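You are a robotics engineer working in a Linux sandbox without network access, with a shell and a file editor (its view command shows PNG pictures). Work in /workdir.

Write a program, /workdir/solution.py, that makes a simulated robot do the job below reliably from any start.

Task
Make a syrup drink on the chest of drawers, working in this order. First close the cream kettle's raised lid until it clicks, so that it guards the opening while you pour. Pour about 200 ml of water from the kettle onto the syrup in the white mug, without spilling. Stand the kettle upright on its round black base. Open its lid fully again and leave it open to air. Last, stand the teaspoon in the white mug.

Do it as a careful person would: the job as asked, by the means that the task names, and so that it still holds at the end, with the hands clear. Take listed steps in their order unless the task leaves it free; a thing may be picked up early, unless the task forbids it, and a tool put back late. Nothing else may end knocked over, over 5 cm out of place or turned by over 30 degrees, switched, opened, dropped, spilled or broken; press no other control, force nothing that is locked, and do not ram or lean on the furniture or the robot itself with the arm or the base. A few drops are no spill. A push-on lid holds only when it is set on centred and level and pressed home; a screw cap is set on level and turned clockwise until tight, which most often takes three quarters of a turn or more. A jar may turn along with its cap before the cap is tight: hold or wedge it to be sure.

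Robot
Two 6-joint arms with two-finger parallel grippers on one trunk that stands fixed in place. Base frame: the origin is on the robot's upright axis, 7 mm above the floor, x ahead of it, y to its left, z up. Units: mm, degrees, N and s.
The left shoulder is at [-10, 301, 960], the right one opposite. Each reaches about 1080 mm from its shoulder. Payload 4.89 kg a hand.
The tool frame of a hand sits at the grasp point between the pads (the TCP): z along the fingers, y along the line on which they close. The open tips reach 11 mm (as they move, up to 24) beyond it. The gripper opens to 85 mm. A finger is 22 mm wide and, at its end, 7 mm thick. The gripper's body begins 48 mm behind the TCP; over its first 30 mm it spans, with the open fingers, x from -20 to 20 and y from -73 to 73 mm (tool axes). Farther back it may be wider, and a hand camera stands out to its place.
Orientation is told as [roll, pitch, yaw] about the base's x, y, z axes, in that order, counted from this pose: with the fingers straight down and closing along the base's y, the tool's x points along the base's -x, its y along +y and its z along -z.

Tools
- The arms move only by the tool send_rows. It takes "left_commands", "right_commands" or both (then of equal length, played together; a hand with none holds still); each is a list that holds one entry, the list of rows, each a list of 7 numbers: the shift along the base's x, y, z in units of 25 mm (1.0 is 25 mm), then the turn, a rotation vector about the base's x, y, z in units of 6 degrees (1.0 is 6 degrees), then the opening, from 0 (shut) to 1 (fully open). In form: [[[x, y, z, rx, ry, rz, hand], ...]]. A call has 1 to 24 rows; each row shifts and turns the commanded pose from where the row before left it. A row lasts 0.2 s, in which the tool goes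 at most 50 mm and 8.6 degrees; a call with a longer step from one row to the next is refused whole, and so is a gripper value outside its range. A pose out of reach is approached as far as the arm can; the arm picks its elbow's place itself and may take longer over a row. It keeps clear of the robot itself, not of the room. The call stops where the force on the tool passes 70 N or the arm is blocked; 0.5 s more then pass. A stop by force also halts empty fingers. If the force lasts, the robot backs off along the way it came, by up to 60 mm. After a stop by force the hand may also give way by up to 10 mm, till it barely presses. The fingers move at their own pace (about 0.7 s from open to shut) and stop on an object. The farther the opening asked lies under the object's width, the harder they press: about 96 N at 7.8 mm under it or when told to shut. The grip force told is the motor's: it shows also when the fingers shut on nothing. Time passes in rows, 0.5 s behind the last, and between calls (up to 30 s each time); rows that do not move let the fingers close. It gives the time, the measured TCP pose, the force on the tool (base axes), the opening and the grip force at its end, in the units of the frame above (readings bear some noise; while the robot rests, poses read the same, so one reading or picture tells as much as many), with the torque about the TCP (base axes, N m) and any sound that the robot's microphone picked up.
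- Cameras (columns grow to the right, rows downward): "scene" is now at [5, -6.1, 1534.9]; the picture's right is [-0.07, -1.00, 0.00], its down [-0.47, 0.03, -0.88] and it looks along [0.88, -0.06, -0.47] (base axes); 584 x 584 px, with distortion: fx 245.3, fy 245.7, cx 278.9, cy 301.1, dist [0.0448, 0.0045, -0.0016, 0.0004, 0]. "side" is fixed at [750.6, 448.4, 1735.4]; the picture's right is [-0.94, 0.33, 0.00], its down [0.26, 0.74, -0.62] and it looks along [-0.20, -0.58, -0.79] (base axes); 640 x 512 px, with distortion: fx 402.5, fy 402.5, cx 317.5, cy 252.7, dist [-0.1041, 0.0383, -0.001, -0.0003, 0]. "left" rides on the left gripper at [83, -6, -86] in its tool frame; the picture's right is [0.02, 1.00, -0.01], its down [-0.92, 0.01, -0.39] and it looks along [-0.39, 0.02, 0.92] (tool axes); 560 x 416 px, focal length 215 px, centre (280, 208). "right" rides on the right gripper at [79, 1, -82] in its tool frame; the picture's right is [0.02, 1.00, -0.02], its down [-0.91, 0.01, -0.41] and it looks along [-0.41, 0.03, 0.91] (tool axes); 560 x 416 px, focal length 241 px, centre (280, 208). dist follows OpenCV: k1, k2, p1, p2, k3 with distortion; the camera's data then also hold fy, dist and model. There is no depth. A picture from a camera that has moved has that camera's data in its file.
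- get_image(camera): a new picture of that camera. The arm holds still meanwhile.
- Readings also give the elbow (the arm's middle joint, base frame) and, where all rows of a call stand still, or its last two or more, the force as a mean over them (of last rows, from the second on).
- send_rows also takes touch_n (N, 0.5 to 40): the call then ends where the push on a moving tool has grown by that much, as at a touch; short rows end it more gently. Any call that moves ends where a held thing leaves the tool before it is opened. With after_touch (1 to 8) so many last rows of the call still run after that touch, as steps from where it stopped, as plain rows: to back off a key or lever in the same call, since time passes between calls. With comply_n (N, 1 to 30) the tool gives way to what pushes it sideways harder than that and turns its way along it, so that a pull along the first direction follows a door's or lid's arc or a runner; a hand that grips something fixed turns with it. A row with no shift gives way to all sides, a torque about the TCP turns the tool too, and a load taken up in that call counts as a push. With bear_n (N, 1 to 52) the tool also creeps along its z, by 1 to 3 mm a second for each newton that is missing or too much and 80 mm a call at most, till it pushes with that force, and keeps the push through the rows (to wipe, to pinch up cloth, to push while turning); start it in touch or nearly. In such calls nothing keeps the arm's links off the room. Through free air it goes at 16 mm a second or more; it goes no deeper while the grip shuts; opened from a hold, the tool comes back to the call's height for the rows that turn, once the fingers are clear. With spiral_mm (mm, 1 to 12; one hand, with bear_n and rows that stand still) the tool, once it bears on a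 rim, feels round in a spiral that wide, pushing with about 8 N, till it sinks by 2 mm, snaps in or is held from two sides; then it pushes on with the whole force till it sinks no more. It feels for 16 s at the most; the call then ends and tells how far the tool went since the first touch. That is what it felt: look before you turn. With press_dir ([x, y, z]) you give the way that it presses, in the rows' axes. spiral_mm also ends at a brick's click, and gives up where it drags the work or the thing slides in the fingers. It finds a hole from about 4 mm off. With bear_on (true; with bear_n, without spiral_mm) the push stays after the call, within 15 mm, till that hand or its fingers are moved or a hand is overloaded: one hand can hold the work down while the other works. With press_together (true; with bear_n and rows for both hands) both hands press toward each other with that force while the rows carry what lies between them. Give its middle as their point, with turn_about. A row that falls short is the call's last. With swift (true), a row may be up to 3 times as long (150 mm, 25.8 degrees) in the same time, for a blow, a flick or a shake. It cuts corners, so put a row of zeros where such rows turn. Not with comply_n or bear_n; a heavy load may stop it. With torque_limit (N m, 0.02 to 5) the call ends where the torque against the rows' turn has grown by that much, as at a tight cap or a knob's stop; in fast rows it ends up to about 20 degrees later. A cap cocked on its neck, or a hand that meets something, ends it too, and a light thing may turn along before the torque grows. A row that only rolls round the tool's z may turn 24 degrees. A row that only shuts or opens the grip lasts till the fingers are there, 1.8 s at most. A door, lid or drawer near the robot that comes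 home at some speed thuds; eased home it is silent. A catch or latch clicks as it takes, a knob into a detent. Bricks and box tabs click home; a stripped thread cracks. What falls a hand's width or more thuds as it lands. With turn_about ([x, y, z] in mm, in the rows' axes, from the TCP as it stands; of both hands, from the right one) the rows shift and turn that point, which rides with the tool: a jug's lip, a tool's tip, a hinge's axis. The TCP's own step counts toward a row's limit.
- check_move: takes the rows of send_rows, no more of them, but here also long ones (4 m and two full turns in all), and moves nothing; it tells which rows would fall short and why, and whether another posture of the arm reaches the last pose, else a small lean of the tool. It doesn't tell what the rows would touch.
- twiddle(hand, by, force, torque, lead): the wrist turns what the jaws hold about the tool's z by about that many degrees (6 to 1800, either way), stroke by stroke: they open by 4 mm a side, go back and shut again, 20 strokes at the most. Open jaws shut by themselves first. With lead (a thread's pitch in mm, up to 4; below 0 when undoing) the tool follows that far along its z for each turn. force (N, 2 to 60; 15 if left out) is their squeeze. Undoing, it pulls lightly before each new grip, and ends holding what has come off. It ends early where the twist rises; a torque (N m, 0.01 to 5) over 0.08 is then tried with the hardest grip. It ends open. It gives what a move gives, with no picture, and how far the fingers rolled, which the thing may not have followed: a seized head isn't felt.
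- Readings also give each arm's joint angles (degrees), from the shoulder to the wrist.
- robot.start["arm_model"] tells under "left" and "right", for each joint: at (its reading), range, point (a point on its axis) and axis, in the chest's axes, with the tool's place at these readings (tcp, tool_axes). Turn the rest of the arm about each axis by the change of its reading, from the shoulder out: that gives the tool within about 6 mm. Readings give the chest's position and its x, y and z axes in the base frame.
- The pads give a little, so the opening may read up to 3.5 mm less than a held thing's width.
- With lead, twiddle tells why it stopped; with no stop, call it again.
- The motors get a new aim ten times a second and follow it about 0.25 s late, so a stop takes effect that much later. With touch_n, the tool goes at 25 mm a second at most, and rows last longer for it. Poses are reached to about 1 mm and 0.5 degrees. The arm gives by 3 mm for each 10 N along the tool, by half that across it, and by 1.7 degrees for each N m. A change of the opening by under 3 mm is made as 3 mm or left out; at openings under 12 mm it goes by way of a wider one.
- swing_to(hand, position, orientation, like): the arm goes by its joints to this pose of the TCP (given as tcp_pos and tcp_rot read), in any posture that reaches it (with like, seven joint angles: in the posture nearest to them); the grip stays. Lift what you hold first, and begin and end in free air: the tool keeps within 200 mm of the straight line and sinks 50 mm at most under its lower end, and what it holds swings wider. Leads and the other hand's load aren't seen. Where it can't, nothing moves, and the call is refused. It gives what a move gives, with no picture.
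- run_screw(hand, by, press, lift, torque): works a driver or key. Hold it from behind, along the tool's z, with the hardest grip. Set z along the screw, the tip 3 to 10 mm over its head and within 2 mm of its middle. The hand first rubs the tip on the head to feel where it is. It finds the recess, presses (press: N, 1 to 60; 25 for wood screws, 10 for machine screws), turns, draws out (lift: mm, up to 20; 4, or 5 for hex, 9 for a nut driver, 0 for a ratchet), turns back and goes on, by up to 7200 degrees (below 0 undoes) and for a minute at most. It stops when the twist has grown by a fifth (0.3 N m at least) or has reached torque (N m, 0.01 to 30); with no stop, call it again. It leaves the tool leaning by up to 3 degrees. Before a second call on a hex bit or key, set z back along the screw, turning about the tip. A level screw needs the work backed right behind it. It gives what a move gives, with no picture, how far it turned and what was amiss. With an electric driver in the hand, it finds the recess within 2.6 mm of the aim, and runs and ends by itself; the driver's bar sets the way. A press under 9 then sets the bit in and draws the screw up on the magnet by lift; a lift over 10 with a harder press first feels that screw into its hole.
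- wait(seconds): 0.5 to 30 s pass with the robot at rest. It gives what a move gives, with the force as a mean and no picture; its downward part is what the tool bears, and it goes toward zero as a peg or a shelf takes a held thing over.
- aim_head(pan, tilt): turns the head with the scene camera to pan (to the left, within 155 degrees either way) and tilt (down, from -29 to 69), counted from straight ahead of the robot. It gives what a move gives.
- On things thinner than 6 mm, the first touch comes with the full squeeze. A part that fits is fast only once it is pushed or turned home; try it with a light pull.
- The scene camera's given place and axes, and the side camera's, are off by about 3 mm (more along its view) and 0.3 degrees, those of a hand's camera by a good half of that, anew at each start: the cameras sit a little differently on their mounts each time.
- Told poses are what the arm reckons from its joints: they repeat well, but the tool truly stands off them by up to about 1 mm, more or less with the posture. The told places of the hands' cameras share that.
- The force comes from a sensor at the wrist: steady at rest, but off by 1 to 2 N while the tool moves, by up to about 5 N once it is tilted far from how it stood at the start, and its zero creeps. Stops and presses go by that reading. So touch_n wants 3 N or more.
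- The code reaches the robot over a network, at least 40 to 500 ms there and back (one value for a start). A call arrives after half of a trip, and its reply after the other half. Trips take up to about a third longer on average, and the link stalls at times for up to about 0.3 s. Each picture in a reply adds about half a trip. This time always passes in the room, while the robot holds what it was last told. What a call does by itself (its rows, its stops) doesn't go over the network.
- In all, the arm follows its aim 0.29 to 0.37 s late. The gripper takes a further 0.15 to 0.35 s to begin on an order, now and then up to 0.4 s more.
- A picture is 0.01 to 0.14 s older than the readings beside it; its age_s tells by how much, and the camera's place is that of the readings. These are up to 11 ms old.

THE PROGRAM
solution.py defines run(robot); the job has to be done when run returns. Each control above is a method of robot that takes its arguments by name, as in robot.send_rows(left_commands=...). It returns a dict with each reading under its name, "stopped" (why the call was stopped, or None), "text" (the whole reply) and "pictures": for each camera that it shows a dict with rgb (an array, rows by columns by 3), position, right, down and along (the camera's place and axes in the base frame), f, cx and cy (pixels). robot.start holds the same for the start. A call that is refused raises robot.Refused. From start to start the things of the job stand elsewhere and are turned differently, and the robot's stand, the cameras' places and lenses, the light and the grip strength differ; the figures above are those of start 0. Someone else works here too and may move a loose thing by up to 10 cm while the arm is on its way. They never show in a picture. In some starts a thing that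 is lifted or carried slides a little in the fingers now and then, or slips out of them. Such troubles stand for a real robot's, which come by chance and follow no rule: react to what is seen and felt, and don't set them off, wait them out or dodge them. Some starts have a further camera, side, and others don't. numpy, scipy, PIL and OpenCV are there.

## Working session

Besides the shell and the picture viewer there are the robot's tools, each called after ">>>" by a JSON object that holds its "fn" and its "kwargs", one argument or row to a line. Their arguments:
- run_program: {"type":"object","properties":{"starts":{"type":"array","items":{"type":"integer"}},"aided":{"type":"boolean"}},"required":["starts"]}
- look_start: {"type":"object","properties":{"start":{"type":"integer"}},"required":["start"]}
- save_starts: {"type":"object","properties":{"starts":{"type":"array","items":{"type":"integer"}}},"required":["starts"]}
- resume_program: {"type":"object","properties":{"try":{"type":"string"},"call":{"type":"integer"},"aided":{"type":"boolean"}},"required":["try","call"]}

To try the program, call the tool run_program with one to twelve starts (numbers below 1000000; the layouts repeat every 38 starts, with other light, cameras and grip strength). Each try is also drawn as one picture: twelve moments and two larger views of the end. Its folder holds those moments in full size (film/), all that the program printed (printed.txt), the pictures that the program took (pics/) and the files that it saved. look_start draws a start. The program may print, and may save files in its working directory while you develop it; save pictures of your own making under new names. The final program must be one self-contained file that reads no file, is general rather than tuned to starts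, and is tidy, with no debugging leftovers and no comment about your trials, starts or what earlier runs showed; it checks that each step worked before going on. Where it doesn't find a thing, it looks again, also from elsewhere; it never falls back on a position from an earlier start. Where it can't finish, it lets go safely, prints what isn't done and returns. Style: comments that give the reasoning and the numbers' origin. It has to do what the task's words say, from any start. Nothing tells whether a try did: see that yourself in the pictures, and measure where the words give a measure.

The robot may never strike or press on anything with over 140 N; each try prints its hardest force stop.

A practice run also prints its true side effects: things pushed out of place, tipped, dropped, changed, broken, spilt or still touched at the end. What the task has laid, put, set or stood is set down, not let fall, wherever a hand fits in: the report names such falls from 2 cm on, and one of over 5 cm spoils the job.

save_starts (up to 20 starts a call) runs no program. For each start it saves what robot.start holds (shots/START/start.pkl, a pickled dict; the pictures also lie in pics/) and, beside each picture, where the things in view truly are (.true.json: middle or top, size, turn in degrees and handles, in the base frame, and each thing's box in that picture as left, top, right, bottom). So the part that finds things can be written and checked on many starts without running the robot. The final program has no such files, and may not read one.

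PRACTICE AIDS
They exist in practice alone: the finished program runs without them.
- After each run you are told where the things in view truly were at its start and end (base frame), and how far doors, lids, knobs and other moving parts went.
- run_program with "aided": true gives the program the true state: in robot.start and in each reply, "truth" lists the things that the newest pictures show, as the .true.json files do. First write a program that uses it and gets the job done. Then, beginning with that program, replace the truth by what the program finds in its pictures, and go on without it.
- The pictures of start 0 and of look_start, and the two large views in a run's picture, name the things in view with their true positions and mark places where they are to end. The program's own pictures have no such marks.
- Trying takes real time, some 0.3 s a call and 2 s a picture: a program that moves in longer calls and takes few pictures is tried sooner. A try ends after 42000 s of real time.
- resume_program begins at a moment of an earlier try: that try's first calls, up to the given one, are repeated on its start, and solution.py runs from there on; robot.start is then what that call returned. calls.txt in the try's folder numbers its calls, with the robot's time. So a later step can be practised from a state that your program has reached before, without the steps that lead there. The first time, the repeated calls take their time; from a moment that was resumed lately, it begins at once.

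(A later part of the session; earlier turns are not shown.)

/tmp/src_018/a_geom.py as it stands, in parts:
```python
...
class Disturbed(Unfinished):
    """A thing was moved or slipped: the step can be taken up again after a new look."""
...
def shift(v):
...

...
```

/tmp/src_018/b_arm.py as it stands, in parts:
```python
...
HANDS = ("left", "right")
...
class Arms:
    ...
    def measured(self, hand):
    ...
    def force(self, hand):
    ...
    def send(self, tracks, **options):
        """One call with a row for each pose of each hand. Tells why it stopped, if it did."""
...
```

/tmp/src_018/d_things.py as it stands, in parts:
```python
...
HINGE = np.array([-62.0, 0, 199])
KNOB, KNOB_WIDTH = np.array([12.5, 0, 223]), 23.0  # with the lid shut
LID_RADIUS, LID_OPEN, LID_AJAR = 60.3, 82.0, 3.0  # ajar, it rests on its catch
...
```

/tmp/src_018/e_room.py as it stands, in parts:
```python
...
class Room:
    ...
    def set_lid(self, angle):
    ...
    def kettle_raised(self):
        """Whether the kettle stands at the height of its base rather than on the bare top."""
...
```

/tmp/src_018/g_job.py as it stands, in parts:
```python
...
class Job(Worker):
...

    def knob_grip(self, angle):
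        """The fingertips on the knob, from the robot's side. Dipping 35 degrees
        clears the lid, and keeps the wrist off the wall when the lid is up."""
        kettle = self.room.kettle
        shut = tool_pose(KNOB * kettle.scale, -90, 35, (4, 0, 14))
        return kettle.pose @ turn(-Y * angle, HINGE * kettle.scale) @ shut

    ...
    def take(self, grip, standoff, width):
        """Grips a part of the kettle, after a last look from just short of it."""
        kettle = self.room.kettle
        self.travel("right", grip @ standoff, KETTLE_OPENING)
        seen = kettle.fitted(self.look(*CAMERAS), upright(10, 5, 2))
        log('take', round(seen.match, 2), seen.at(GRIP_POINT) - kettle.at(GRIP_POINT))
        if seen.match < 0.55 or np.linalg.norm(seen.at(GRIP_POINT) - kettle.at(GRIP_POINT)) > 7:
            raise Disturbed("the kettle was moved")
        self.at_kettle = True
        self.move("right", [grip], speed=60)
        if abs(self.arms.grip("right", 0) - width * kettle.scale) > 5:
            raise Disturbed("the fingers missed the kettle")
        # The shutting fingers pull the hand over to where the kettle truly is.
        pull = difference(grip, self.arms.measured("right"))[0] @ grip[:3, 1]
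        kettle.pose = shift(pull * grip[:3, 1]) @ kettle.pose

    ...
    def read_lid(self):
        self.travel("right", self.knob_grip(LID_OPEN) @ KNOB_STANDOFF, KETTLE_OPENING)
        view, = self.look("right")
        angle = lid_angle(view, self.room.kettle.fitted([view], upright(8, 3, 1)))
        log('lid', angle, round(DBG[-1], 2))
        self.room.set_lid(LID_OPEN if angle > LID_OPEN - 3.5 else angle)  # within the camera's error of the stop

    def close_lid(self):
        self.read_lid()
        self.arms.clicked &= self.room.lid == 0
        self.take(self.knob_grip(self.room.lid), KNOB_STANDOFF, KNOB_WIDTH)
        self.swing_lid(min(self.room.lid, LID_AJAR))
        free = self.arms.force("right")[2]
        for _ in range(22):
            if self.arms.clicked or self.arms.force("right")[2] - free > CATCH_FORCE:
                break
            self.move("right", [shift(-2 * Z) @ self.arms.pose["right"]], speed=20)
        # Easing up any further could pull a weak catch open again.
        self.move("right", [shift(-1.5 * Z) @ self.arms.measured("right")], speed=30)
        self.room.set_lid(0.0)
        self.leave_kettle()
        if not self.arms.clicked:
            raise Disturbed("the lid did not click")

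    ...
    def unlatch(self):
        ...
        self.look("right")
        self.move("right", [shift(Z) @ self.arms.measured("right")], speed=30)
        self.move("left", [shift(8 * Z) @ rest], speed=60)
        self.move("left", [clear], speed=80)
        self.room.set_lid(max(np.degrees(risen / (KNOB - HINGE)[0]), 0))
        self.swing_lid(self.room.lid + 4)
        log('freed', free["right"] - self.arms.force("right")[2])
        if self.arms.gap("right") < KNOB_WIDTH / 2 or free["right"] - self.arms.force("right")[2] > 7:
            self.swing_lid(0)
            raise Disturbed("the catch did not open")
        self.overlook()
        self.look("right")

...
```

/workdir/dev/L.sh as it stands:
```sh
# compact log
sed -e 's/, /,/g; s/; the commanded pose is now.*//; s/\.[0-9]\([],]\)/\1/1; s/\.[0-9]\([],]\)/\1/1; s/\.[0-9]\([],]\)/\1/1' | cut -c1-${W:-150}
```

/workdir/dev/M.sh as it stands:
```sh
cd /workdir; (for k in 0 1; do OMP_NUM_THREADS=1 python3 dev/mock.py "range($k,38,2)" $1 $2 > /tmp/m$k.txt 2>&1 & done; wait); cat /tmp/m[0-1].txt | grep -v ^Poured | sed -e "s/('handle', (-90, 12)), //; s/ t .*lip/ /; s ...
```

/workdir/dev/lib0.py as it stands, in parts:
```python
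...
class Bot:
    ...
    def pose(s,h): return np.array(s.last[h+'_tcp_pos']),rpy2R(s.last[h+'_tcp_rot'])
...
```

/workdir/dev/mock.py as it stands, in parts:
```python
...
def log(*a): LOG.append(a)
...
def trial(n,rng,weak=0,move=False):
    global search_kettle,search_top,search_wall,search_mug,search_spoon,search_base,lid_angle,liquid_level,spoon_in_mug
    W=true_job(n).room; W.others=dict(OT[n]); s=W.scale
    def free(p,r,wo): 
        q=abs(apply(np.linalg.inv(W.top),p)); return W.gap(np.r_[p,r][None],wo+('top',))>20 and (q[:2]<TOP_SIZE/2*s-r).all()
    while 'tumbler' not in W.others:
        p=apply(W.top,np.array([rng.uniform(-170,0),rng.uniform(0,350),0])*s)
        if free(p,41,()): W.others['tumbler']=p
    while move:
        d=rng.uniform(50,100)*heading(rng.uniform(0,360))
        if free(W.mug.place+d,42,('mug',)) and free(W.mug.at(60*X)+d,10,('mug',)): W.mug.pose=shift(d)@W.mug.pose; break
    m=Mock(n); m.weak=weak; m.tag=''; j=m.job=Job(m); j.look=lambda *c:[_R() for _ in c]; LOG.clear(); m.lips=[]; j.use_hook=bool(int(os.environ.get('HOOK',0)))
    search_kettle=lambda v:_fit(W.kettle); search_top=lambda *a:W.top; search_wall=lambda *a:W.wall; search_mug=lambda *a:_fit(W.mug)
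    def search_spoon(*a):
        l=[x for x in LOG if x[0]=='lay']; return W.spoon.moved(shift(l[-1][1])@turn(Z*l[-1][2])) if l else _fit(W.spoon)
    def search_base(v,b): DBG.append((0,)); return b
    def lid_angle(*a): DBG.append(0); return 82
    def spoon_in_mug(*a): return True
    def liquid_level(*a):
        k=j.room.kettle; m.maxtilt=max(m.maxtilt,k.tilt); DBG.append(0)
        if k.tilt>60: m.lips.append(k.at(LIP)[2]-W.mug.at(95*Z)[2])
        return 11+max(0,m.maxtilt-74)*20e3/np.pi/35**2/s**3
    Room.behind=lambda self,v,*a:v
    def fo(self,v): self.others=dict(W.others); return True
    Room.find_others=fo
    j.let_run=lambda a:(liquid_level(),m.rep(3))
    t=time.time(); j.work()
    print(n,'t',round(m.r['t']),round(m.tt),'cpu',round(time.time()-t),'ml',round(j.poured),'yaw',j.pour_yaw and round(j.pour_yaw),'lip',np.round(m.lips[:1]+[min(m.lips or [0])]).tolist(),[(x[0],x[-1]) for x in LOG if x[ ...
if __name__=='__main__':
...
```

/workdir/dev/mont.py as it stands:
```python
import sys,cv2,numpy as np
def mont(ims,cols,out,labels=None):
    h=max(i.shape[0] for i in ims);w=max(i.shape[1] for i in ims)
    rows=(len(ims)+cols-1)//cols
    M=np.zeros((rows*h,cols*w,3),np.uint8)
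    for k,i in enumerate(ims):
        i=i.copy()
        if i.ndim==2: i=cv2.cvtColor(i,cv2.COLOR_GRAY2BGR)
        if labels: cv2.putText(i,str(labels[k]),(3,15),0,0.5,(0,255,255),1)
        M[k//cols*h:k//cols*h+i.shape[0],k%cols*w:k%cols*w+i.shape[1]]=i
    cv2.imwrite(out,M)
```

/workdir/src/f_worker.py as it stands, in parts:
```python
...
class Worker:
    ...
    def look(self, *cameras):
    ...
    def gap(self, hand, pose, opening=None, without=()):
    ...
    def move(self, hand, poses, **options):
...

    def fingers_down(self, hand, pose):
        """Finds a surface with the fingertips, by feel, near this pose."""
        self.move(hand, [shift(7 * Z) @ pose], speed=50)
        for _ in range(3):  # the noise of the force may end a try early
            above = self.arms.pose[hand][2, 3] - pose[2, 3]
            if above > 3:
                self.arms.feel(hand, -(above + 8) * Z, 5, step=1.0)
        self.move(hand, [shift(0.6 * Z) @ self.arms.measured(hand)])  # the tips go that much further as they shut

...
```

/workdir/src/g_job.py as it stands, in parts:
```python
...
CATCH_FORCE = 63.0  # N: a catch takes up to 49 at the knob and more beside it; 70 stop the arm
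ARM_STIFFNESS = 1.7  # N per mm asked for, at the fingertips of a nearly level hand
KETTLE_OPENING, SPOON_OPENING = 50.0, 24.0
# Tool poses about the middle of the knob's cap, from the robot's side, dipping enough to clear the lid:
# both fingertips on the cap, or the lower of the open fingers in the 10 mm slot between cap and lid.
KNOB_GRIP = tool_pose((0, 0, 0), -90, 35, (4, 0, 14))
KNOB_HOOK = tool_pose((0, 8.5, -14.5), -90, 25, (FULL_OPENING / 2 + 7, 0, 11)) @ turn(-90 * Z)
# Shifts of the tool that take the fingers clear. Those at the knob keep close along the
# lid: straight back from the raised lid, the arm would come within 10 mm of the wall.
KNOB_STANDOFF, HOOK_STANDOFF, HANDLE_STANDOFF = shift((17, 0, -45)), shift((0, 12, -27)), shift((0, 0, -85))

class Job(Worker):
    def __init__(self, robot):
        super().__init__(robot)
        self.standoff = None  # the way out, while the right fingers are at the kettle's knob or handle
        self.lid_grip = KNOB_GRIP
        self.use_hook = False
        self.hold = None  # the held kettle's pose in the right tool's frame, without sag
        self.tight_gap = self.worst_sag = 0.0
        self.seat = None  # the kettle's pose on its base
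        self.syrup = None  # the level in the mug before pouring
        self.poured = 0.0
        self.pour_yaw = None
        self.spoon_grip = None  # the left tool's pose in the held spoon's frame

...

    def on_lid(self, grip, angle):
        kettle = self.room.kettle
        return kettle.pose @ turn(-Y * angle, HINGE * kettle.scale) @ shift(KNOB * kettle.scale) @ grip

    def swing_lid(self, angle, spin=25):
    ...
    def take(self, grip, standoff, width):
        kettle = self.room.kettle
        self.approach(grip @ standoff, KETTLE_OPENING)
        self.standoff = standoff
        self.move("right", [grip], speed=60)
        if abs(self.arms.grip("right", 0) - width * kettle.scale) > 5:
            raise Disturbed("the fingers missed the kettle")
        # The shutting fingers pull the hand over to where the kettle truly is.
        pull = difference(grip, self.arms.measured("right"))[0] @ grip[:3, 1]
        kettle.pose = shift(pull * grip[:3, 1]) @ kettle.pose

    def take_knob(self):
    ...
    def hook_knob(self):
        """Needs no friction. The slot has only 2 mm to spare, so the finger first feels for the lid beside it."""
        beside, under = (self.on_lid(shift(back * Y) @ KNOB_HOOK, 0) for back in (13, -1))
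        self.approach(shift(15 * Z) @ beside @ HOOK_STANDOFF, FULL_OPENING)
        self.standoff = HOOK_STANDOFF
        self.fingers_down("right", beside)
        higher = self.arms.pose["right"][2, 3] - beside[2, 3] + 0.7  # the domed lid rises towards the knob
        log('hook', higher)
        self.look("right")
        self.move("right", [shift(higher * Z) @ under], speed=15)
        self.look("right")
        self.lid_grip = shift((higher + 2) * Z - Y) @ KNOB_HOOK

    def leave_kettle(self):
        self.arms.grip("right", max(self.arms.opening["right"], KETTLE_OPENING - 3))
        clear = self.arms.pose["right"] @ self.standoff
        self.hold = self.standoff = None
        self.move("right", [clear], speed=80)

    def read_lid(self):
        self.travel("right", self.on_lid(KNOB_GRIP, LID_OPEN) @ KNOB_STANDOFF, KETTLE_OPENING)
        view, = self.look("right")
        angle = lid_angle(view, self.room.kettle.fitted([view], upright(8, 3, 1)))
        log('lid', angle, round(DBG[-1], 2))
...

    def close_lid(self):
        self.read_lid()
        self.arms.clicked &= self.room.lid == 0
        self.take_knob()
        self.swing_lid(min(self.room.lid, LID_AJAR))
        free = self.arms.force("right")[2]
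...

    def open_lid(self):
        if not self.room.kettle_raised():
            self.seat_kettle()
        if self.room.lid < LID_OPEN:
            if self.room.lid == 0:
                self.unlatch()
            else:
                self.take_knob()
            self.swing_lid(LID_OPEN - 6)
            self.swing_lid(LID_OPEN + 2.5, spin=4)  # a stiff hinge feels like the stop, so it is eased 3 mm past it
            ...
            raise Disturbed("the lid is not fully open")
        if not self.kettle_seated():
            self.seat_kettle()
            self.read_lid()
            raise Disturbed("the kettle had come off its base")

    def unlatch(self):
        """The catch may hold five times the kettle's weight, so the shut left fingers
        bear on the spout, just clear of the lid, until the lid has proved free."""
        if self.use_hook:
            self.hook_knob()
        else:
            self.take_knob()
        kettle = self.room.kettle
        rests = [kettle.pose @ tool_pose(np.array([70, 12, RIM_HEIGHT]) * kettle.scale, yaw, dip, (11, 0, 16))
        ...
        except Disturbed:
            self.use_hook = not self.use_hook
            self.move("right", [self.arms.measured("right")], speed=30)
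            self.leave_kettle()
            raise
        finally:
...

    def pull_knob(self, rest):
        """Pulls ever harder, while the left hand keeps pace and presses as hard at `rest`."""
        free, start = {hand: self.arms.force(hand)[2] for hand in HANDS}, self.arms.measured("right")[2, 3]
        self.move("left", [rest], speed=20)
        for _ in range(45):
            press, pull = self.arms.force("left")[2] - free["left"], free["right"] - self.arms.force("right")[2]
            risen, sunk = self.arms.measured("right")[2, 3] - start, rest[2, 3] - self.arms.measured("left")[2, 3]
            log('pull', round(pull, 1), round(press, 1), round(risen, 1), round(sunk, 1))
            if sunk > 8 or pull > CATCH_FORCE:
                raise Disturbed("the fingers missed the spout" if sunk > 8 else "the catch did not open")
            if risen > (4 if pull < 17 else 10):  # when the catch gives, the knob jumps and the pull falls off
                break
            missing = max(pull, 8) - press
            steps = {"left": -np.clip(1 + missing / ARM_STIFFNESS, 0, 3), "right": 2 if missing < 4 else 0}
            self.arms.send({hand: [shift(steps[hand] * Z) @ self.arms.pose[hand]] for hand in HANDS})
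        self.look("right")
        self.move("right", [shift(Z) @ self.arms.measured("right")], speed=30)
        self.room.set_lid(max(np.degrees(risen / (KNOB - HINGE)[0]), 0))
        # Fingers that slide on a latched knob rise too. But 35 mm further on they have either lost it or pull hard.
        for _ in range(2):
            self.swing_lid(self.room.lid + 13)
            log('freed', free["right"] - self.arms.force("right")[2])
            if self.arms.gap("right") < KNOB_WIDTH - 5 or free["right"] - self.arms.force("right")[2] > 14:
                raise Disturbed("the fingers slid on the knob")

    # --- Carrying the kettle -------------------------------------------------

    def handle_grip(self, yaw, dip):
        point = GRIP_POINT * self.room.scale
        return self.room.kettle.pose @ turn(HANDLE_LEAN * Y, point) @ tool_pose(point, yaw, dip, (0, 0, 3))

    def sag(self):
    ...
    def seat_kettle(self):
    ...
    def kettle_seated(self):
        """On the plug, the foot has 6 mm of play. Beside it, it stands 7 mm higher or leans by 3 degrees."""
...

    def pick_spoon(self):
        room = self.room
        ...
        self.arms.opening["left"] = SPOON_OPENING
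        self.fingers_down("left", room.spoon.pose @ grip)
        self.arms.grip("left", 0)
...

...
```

```bash
cd /workdir && d=$(ls -d runs/*_start237 | tail -1); echo $d; sed -n '/== open_lid/,/^lid/p' $d/log.txt | grep -v '^  #' | head -22 | tr '\n' ';'; echo; grep -B6 -A200 '^hook' $d/log.txt | awk '/^pull/{p=1} /^freed/{p=0} !(p&&/^  #/&&/ l \[/)' | W=90 sh dev/L.sh | head -80
```

```text
runs/021_start237
== open_lid;take 0.94 [-2.1 -0.3  0.6];rests [24, 21, 25, 4, 22, 23, 23, 23, 23, 14, 21, 21, 13, 23, 5];pull 0.8 9.5 0.0 -3.3;pull 5.8 10.6 0.0 -3.2;pull 12.0 10.5 0.1 -3.2;pull 18.4 14.5 0.4 -3.0;pull 23.4 20.7 0.4 -3.0;pull 25.5 24.5 0.6 -3.0;pull 28.4 28.3 0.8 -2.9;pull 31.8 30.3 2.5 -2.9;pull 31.6 34.2 4.6 -2.6;pull 32.7 33.4 6.9 -2.3;pull 32.6 31.6 9.2 -1.2;pull 32.6 31.1 10.6 0.6;freed 33.0;lid 0.0 -0.01;== open_lid;take 0.9 [-1.3 -2.6 -0.6];hook -5.049622213290195;rests [31, 29, 30, 3, 29, 29, 28, 28, 27, 27, 27, 25, 25, 24, 24];pull 0.1 5.6 0.1 -1.7;
  #59 268.2 r [749,-147,1108] F [0.6,-2.0,-0.5] g 84.8 0
  #60 272.1 r [749,-93,1102] F [1.4,-2.3,-0.3] g 84.8 0
take 0.9 [-1.3 -2.6 -0]
  #64 274.0 r [779,-88,1095] F [0.9,-1.8,0.8] g 84.8 0
  #65 277.6 r [778,-89,1080] F [0.0,-1.5,2.6] g 85.5 1
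  #66 278.5 r [779,-87,1082] F [1.1,-3.3,2.4] g 85.3 0
hook -5.049622213290195
  #68 280.3 r [792,-86,1084] F [-0.1,-3.0,2.3] g 85.5 1
rests [31,29,30,3,29,29,28,28,27,27,27,25,25,24,24]
  #70 285.0 l [760,20,1068] F [0.6,0.4,-2.1] g 0.0 23
  #71 286.7 l [767,-26,1045] F [0.8,0.5,-2.3] g 0.0 23
  #72 287.8 l [767,-26,1039] F [1.8,-0.6,3.3] g 0.0 24
pull 0.1 5.6 0.1 -1.7
  #73 288.6 r [792,-86,1085] F [2.7,-1.6,1.1] g 84.8 0
pull 0.7 10.5 1.6 -1.6
  #74 289.5 r [792,-86,1086] F [1.5,-1.7,0.0] g 84.8 0
pull 1.8 10.8 2.7 -1.5
  #75 290.4 r [792,-86,1089] F [1.6,-1.5,-0.2] g 84.8 0
pull 2.0 10.8 5.3 -1.5
  #77 291.3 r [793,-84,1089] F [0.0,-4.7,-2.1] g 85.3 1
  #78 292.9 r [795,-102,1091] F [-1.5,7.2,-27.8] g 85.5 2
freed 29.6
  #79 294.3 r [795,-99,1089] F [-3.8,0.4,-6.3] g 85.3 1
  #80 295.3 r [795,-99,1089] F [-3.27,0.55,-6.47] g 85.3 1
  #81 296.4 r [767,-104,1092] F [1.5,-1.6,-0.6] g 84.8 0
  #82 297.3 l [767,-26,1044] F [0.8,0.4,-3.0] g 0.0 24
  #83 298.7 l [760,20,1067] F [0.7,-0.1,-2.2] g 0.0 24
  #84 303.0 l [419,379,1278] F [0.4,-0.1,-0.5] g 84.8 0
  #85 307.9 r [400,-377,1280] F [-0.7,0.8,-0.1] g 84.8 0
  #90 315.1 l [713,152,1216] F [-0.1,0.4,-0.2] g 84.8 0
  #92 318.8 r [715,-104,1218] F [-0.5,0.5,0.1] g 84.8 0
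  #94 321.3 r [646,-175,1123] F [1.4,-1.6,0.3] g 84.8 0
  #96 325.5 r [749,-203,1113] F [0.2,-1.5,-1.7] g 50.0 0
lid 0.0 -0.01
== open_lid
  #98 329.4 r [736,-95,1075] F [1.3,-1.8,0.8] g 50.0 0
take 0.93 [-2.1 -0.6 -0. ]
  #102 331.5 r [783,-89,1064] F [1.1,-1.7,0.3] g 50.0 0
  #103 333.1 r [783,-90,1064] F [1.11,-2.17,0.46] g 23.7 30
rests [24,21,25,0,20,22,23,22,22,14,21,22,11,22,5]
  #104 337.8 l [764,22,1067] F [1.1,-0.1,-2.0] g 0.0 24
  #105 339.5 l [771,-23,1044] F [0.8,0.6,-2.2] g 0.0 24
  #106 340.5 l [770,-23,1038] F [2.2,-0.7,6.0] g 0.0 24
pull 0.0 8.2 0.0 -1.5
  #107 341.4 r [783,-89,1064] F [-0.4,-2.4,-4.3] g 23.7 30
pull 4.5 9.2 0.1 -1.5
  #108 342.3 r [783,-89,1064] F [-1.7,-2.2,-12.8] g 23.7 30
pull 13.0 11.4 0.2 -1.4
  #109 343.1 r [784,-89,1064] F [-1.5,-2.0,-19.6] g 23.7 30
pull 19.8 15.9 0.2 -1.7
  #110 344.0 r [784,-88,1064] F [-0.5,-0.7,-26.3] g 23.7 30
pull 26.5 21.8 0.7 -1.5
  #111 344.8 r [784,-89,1065] F [-0.7,-0.8,-27.6] g 23.7 30
pull 27.8 26.1 0.9 -1.5
  #112 345.7 r [783,-89,1065] F [-1.8,0.5,-29.9] g 23.7 30
pull 30.1 32.4 1.1 -1.4
  #113 346.5 r [783,-88,1067] F [-3.0,2.2,-29.8] g 23.7 30
pull 30.0 31.2 3.4 -0.9
  #114 347.4 r [783,-87,1068] F [-2.6,2.0,-30.8] g 23.7 29
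pull 31.0 29.6 4.3 -0.5
  #115 348.3 r [783,-87,1070] F [-3.4,3.7,-31.5] g 23.7 29
pull 31.7 32.6 6.0 0.7
  #116 349.1 r [783,-86,1071] F [-4.3,6.3,-32.6] g 23.7 30
pull 32.8 28.9 7.7 2.5
  #117 350.0 r [782,-85,1072] F [-4.3,9.0,-34.4] g 22.8 29
pull 34.6 28.6 8.7 5.7
  #118 351.0 r [782,-85,1072] F [-4.9,9.8,-34.6] g 22.8 30
pull 34.8 34.9 8.7 5.9
  #119 351.9 r [782,-85,1072] F [-5.3,9.8,-37.7] g 22.8 30
pull 37.9 33.7 8.7 7.8
  #120 352.7 r [782,-85,1072] F [-5.8,10.3,-38.0] g 22.4 30
pull 38.2 38.9 8.7 8.1
  #121 354.0 r [783,-80,1072] F [-4.3,4.6,-17.3] g 22.8 30
  #122 356.1 r [783,-81,1073] F [-0.48,-0.26,-4.36] g 47.6 0
  #123 357.6 r [737,-88,1085] F [2.0,-1.4,-0.4] g 47.6 0
  #127 368.7 r [401,-377,1280] F [0.0,-0.1,0.0] g 85.3 0
  #133 375.6 r [481,-297,1279] F [0.2,-0.1,0.7] g 85.3 0
  #139 384.2 r [341,-437,1279] F [0.2,0.6,0.6] g 85.3 0
== clear_hands
  #144 389.8 r [401,-377,1280] F [-0.5,-0.6,1.2] g 85.3 0
```

```bash
cd /workdir/dev; ls ../runs/021_start237/*right_open* | xargs -n1 basename | tr '\n' ' '; f=$(ls ../runs/021_start237/*right_open*); set -- $f; G=0.6 C=60,60,500,380 python3 vp.py /tmp/a.png 4 1 $2 ../runs/021_start237/p0{67,69,76}_*
```

```text
p019_right_open_.pkl p037_right_open_.pkl p049_right_open_.pkl p054_right_open_.pkl p056_right_open_.pkl p058_right_open_.pkl p062_right_open_.pkl p067_right_open_.pkl p069_right_open_.pkl p076_right_open_.pkl p088_right_open_.pkl p093_right_open_.pkl p095_right_open_.pkl p097_right_open_.pkl p100_right_open_.pkl p130_right_open_.pkl p136_right_open_.pkl p142_right_open_.pkl 
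```

View /tmp/a.png

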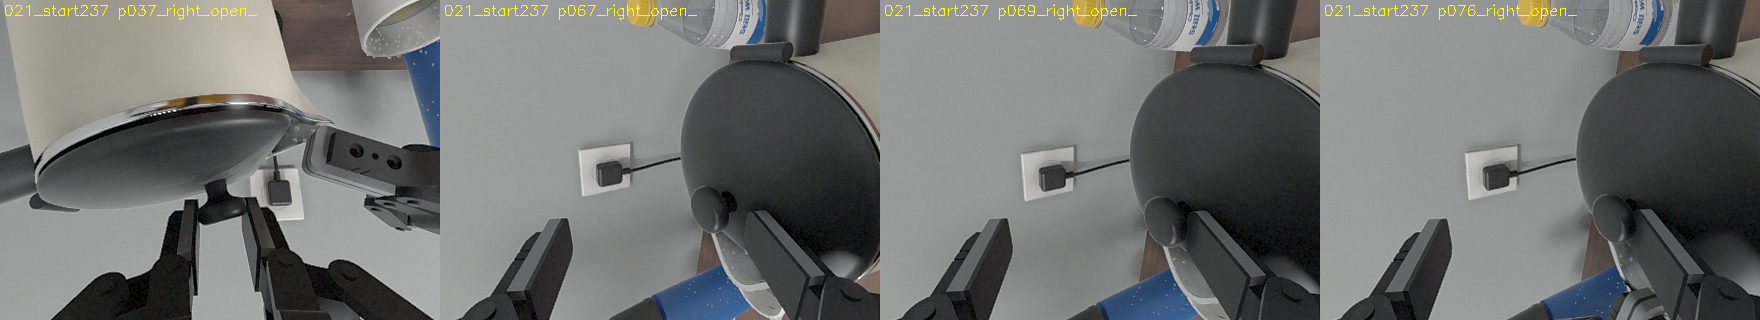

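```bash
cd /workdir && cp src/g_job.py /tmp/g_hook.py && python3 - <<'E'
s=open('src/g_job.py').read(); old=open('/tmp/src_018/g_job.py').read()
def R(a,b,n=1):
    global s
    assert s.count(a)==n,(a,s.count(a)); s=s.replace(a,b)
def B(a,b,new):
    global s
    i=s.index(a); k=s.index(b,i); s=s[:i]+new+s[k:]
def O(a,b):
    i=old.index(a); return old[i:old.index(b,i)]
B("# Tool poses about the middle","class Job",O("# Shifts of the tool that take","class Job"))
R("        self.lid_grip = KNOB_GRIP\n        self.use_hook = False\n","")
B("    def on_lid","    def leave_kettle",O("    def knob_grip","    def leave_kettle").replace("self.at_kettle = True","self.standoff = standoff"))
R('max(self.arms.opening["right"], KETTLE_OPENING - 3)','KETTLE_OPENING - 3')
R("self.on_lid(KNOB_GRIP, LID_OPEN)","self.knob_grip(LID_OPEN)")
R('''        self.take_knob()
        self.swing_lid(min''','''        self.take(self.knob_grip(self.room.lid), KNOB_STANDOFF, KNOB_WIDTH)
        self.swing_lid(min''')
R('''        if not self.room.kettle_raised():
            self.seat_kettle()
        if self.room.lid < LID_OPEN:
            if self.room.lid == 0:
                self.unlatch()
            else:
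                self.take_knob()
''','''        if not self.kettle_seated():
            self.seat_kettle()
        if self.room.lid < LID_OPEN:
            self.take(self.knob_grip(self.room.lid), KNOB_STANDOFF, KNOB_WIDTH)
            if self.room.lid == 0:
                self.unlatch()
''')
R('''        if self.use_hook:
            self.hook_knob()
        else:
            self.take_knob()
''','')
R("            self.use_hook = not self.use_hook\n","")
R('''            self.move("right", [self.arms.measured("right")], speed=30)
            self.leave_kettle()
''','''            self.swing_lid(0)
            self.leave_kettle()
''')
B("    def pull_knob","    # --- Carrying",'''    def pull_knob(self, rest):
        """Pulls ever harder. Pull and press are 50 mm apart and would tip the kettle off its base
        if its foot bore nothing. So the left hand presses harder than the right one pulls, and
        both slant their force by about 20 degrees, along the knob's arc, which halves that lever."""
        arms, along = self.arms, self.room.kettle.pose[:3, :3] @ (-0.35, 0, 1)
        free, start = {hand: arms.force(hand)[2] for hand in HANDS}, arms.measured("right")[2, 3]
        self.move("left", [rest], speed=20)
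        hardest = 0.0
        for _ in range(50):
            press, pull = arms.force("left")[2] - free["left"], free["right"] - arms.force("right")[2]
            risen, sunk = arms.measured("right")[2, 3] - start, rest[2, 3] - arms.measured("left")[2, 3]
            log('pull', round(pull, 1), round(press, 1), round(risen, 1), round(sunk, 1))
            hardest = max(hardest, pull)
            if risen > 4 or sunk > 6 or pull > CATCH_FORCE:  # while the catch holds, the knob gives 2 mm at most
                break
            missing = np.clip(1.5 * pull + 5, 12, CATCH_FORCE - 2) - press
            steps = {"left": -np.clip(1 + missing / ARM_STIFFNESS, 0, 3), "right": 2 if missing < 4 else 0}
            arms.send({hand: [shift(steps[hand] * along) @ arms.pose[hand]] for hand in HANDS})
        self.look("right")
        if risen < 4 or pull > max(17, 0.7 * hardest):  # when the catch gives, the pull falls off
            raise Disturbed("the catch did not open")
        arms.send({"left": [shift(-3 * Z) @ arms.measured("left")], "right": [shift(Z) @ arms.measured("right")]})
        self.room.set_lid(np.degrees(risen / (KNOB - HINGE)[0]))
        # Fingers that slide on a latched knob rise too. But 35 mm further on they have either lost it or pull hard.
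        for _ in range(2):
            self.swing_lid(self.room.lid + 13)
            log('freed', free["right"] - arms.force("right")[2])
            if arms.gap("right") < KNOB_WIDTH - 5 or free["right"] - arms.force("right")[2] > 14:
                raise Disturbed("the catch did not open")

''')
R("    def pick_spoon",O("    def fingers_down","    def pick_spoon")+"    def pick_spoon")
R('self.fingers_down("left", ','self.fingers_down(',2)
open('src/g_job.py','w').write(s)
s=open('dev/mock.py').read()
R('j.on_lid(KNOB_GRIP,a)@','j.knob_grip(a)@')
open('dev/mock.py','w').write(s)
E
cp /tmp/src_018/f_worker.py src/; sh dev/build.sh dev/e9.py
```

```text
(no output)
```

>>> {"fn": "resume_program", "kwargs": {
  "try": "018_start237",
  "call": 164,
  "aided": true
}}

```text
start 237: the program ran to its end; ended at 428 s after 183 calls; force stops 0; side effects: none; picture: runs/022_start237/film.png
truly, at the start (base frame, mm): kettle lid middle [794.0, -151.0, 1082.0], turned to 82.0 degrees (shut 0.0, open 82.0); kettle middle [791.0, -129.0, 924.0], turned -85.0 degrees; mug middle [813.0, 117.0, 857.0], turned 131.0 degrees; kettle base middle [789.0, -97.0, 821.0], turned -85.0 degrees; teaspoon middle [797.0, 319.0, 817.0], turned 63.0 degrees
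truly, at the end (base frame, mm): kettle lid middle [794.0, -140.0, 1081.0], turned to 76.1 degrees (shut 0.0, open 82.0); kettle middle [792.0, -124.0, 924.0], turned -83.0 degrees; mug middle [813.0, 117.0, 857.0], turned 131.0 degrees; kettle base middle [789.0, -98.0, 821.0], turned -85.0 degrees; teaspoon middle [797.0, 319.0, 817.0], turned 63.0 degrees
truly, parts that move: kettle lid turns from 0 (shut) to 82 (open) degrees: 82 at the start, -0 to 82 on the way, 76.1 at the end; kettle switch turns from 0 (shut) to 14 (open) degrees: 0 at the start, 0 to 0 on the way, 0 at the end; top chest drawer slides from 0 (shut) to 343 (open) mm: 0 at the start, 0 to 0 on the way, 0 at the end
Trouble: the lid is not fully open.
Trouble: the kettle was moved.
Trouble: the kettle was moved.
Trouble: the kettle was moved.
Trouble: the kettle was moved.
Trouble: the kettle was moved.
Trouble: the kettle was moved.
Not done: open the lid (it failed 7 times).
```

```bash
cd /workdir && d=$(ls -d runs/*_start237 | tail -1); echo $d; grep '^pull' $d/log.txt | cut -c6- | tr '\n' ';'; echo; grep -B12 -A14 -m1 '^freed' $d/log.txt | W=90 sh dev/L.sh
```

```text
runs/022_start237
0.4 8.9 0.0 -3.1;3.3 13.1 0.0 -3.0;7.0 15.1 0.2 -2.9;9.8 17.2 0.1 -2.9;12.9 21.9 0.2 -2.8;16.8 28.0 0.4 -2.8;21.6 31.4 0.5 -2.7;20.7 38.2 0.9 -2.6;24.6 38.4 1.0 -2.6;27.3 43.6 1.2 -2.5;31.2 47.6 1.4 -2.4;30.3 53.7 1.8 -2.4;33.1 53.8 1.7 -2.4;36.7 57.9 1.7 -2.3;-0.6 61.2 26.6 -2.2;
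  #40 227.5 l [767,-15,1039] F [9.4,-18.6,51.9] g 0.0 24
  #40 227.5 r [778,-85,1061] F [-5.3,18.3,-33.0] g 23.7 29
pull 33.1 53.8 1.7 -2.4
  #41 228.3 l [767,-16,1038] F [8.7,-20.3,56.0] g 0.0 24
  #41 228.3 r [778,-85,1061] F [-5.1,21.1,-36.6] g 23.7 30
pull 36.7 57.9 1.7 -2.3
  #42 229.2 l [767,-12,1038] F [8.1,-12.7,59.3] g 0.0 24
  #42 229.2 r [778,-92,1086] F [0.1,6.3,0.7] g 22.8 30
pull -0.6 61.2 26.6 -2.2
  #44 230.2 l [766,-11,1038] F [3.4,2.8,5.2] g 0.0 24
  #44 230.2 r [779,-92,1084] F [-2.1,-4.2,-6.2] g 22.8 30
  #45 232.3 r [781,-117,1099] F [-1.3,-2.5,5.3] g 23.7 29
freed -5.2
  #46 233.5 r [783,-135,1106] F [0.0,-4.1,1.4] g 23.7 30
freed -1.2999999999999998
  #47 234.4 l [769,-18,1044] F [0.7,0.2,-2.0] g 0.0 24
  #48 236.7 l [765,27,1069] F [0.7,0.1,-2.1] g 0.0 24
  #49 241.6 l [667,188,1207] F [-0.1,0.0,-0.4] g 85.3 0
  #50 243.4 r [787,-176,1105] F [0.8,-0.6,-1.5] g 23.7 30
  #51 246.3 r [788,-187,1103] F [-0.4,-0.8,3.4] g 23.7 29
  #52 247.9 r [789,-187,1102] F [0.72,-1.39,0.43] g 47.6 0
  #53 249.4 r [743,-203,1103] F [1.2,-1.1,-1.2] g 47.6 0
  #54 250.9 r [742,-199,1104] F [-0.2,-1.7,-1.5] g 50.4 0
lid 77.5 0.32
  #56 254.1 l [418,378,1278] F [0.1,0.3,0.0] g 85.3 0
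  #57 259.0 r [400,-378,1280] F [-0.3,-0.3,0.2] g 85.3 0
  #62 267.3 l [704,169,1212] F [-0.1,0.1,-0.3] g 85.3 0
```

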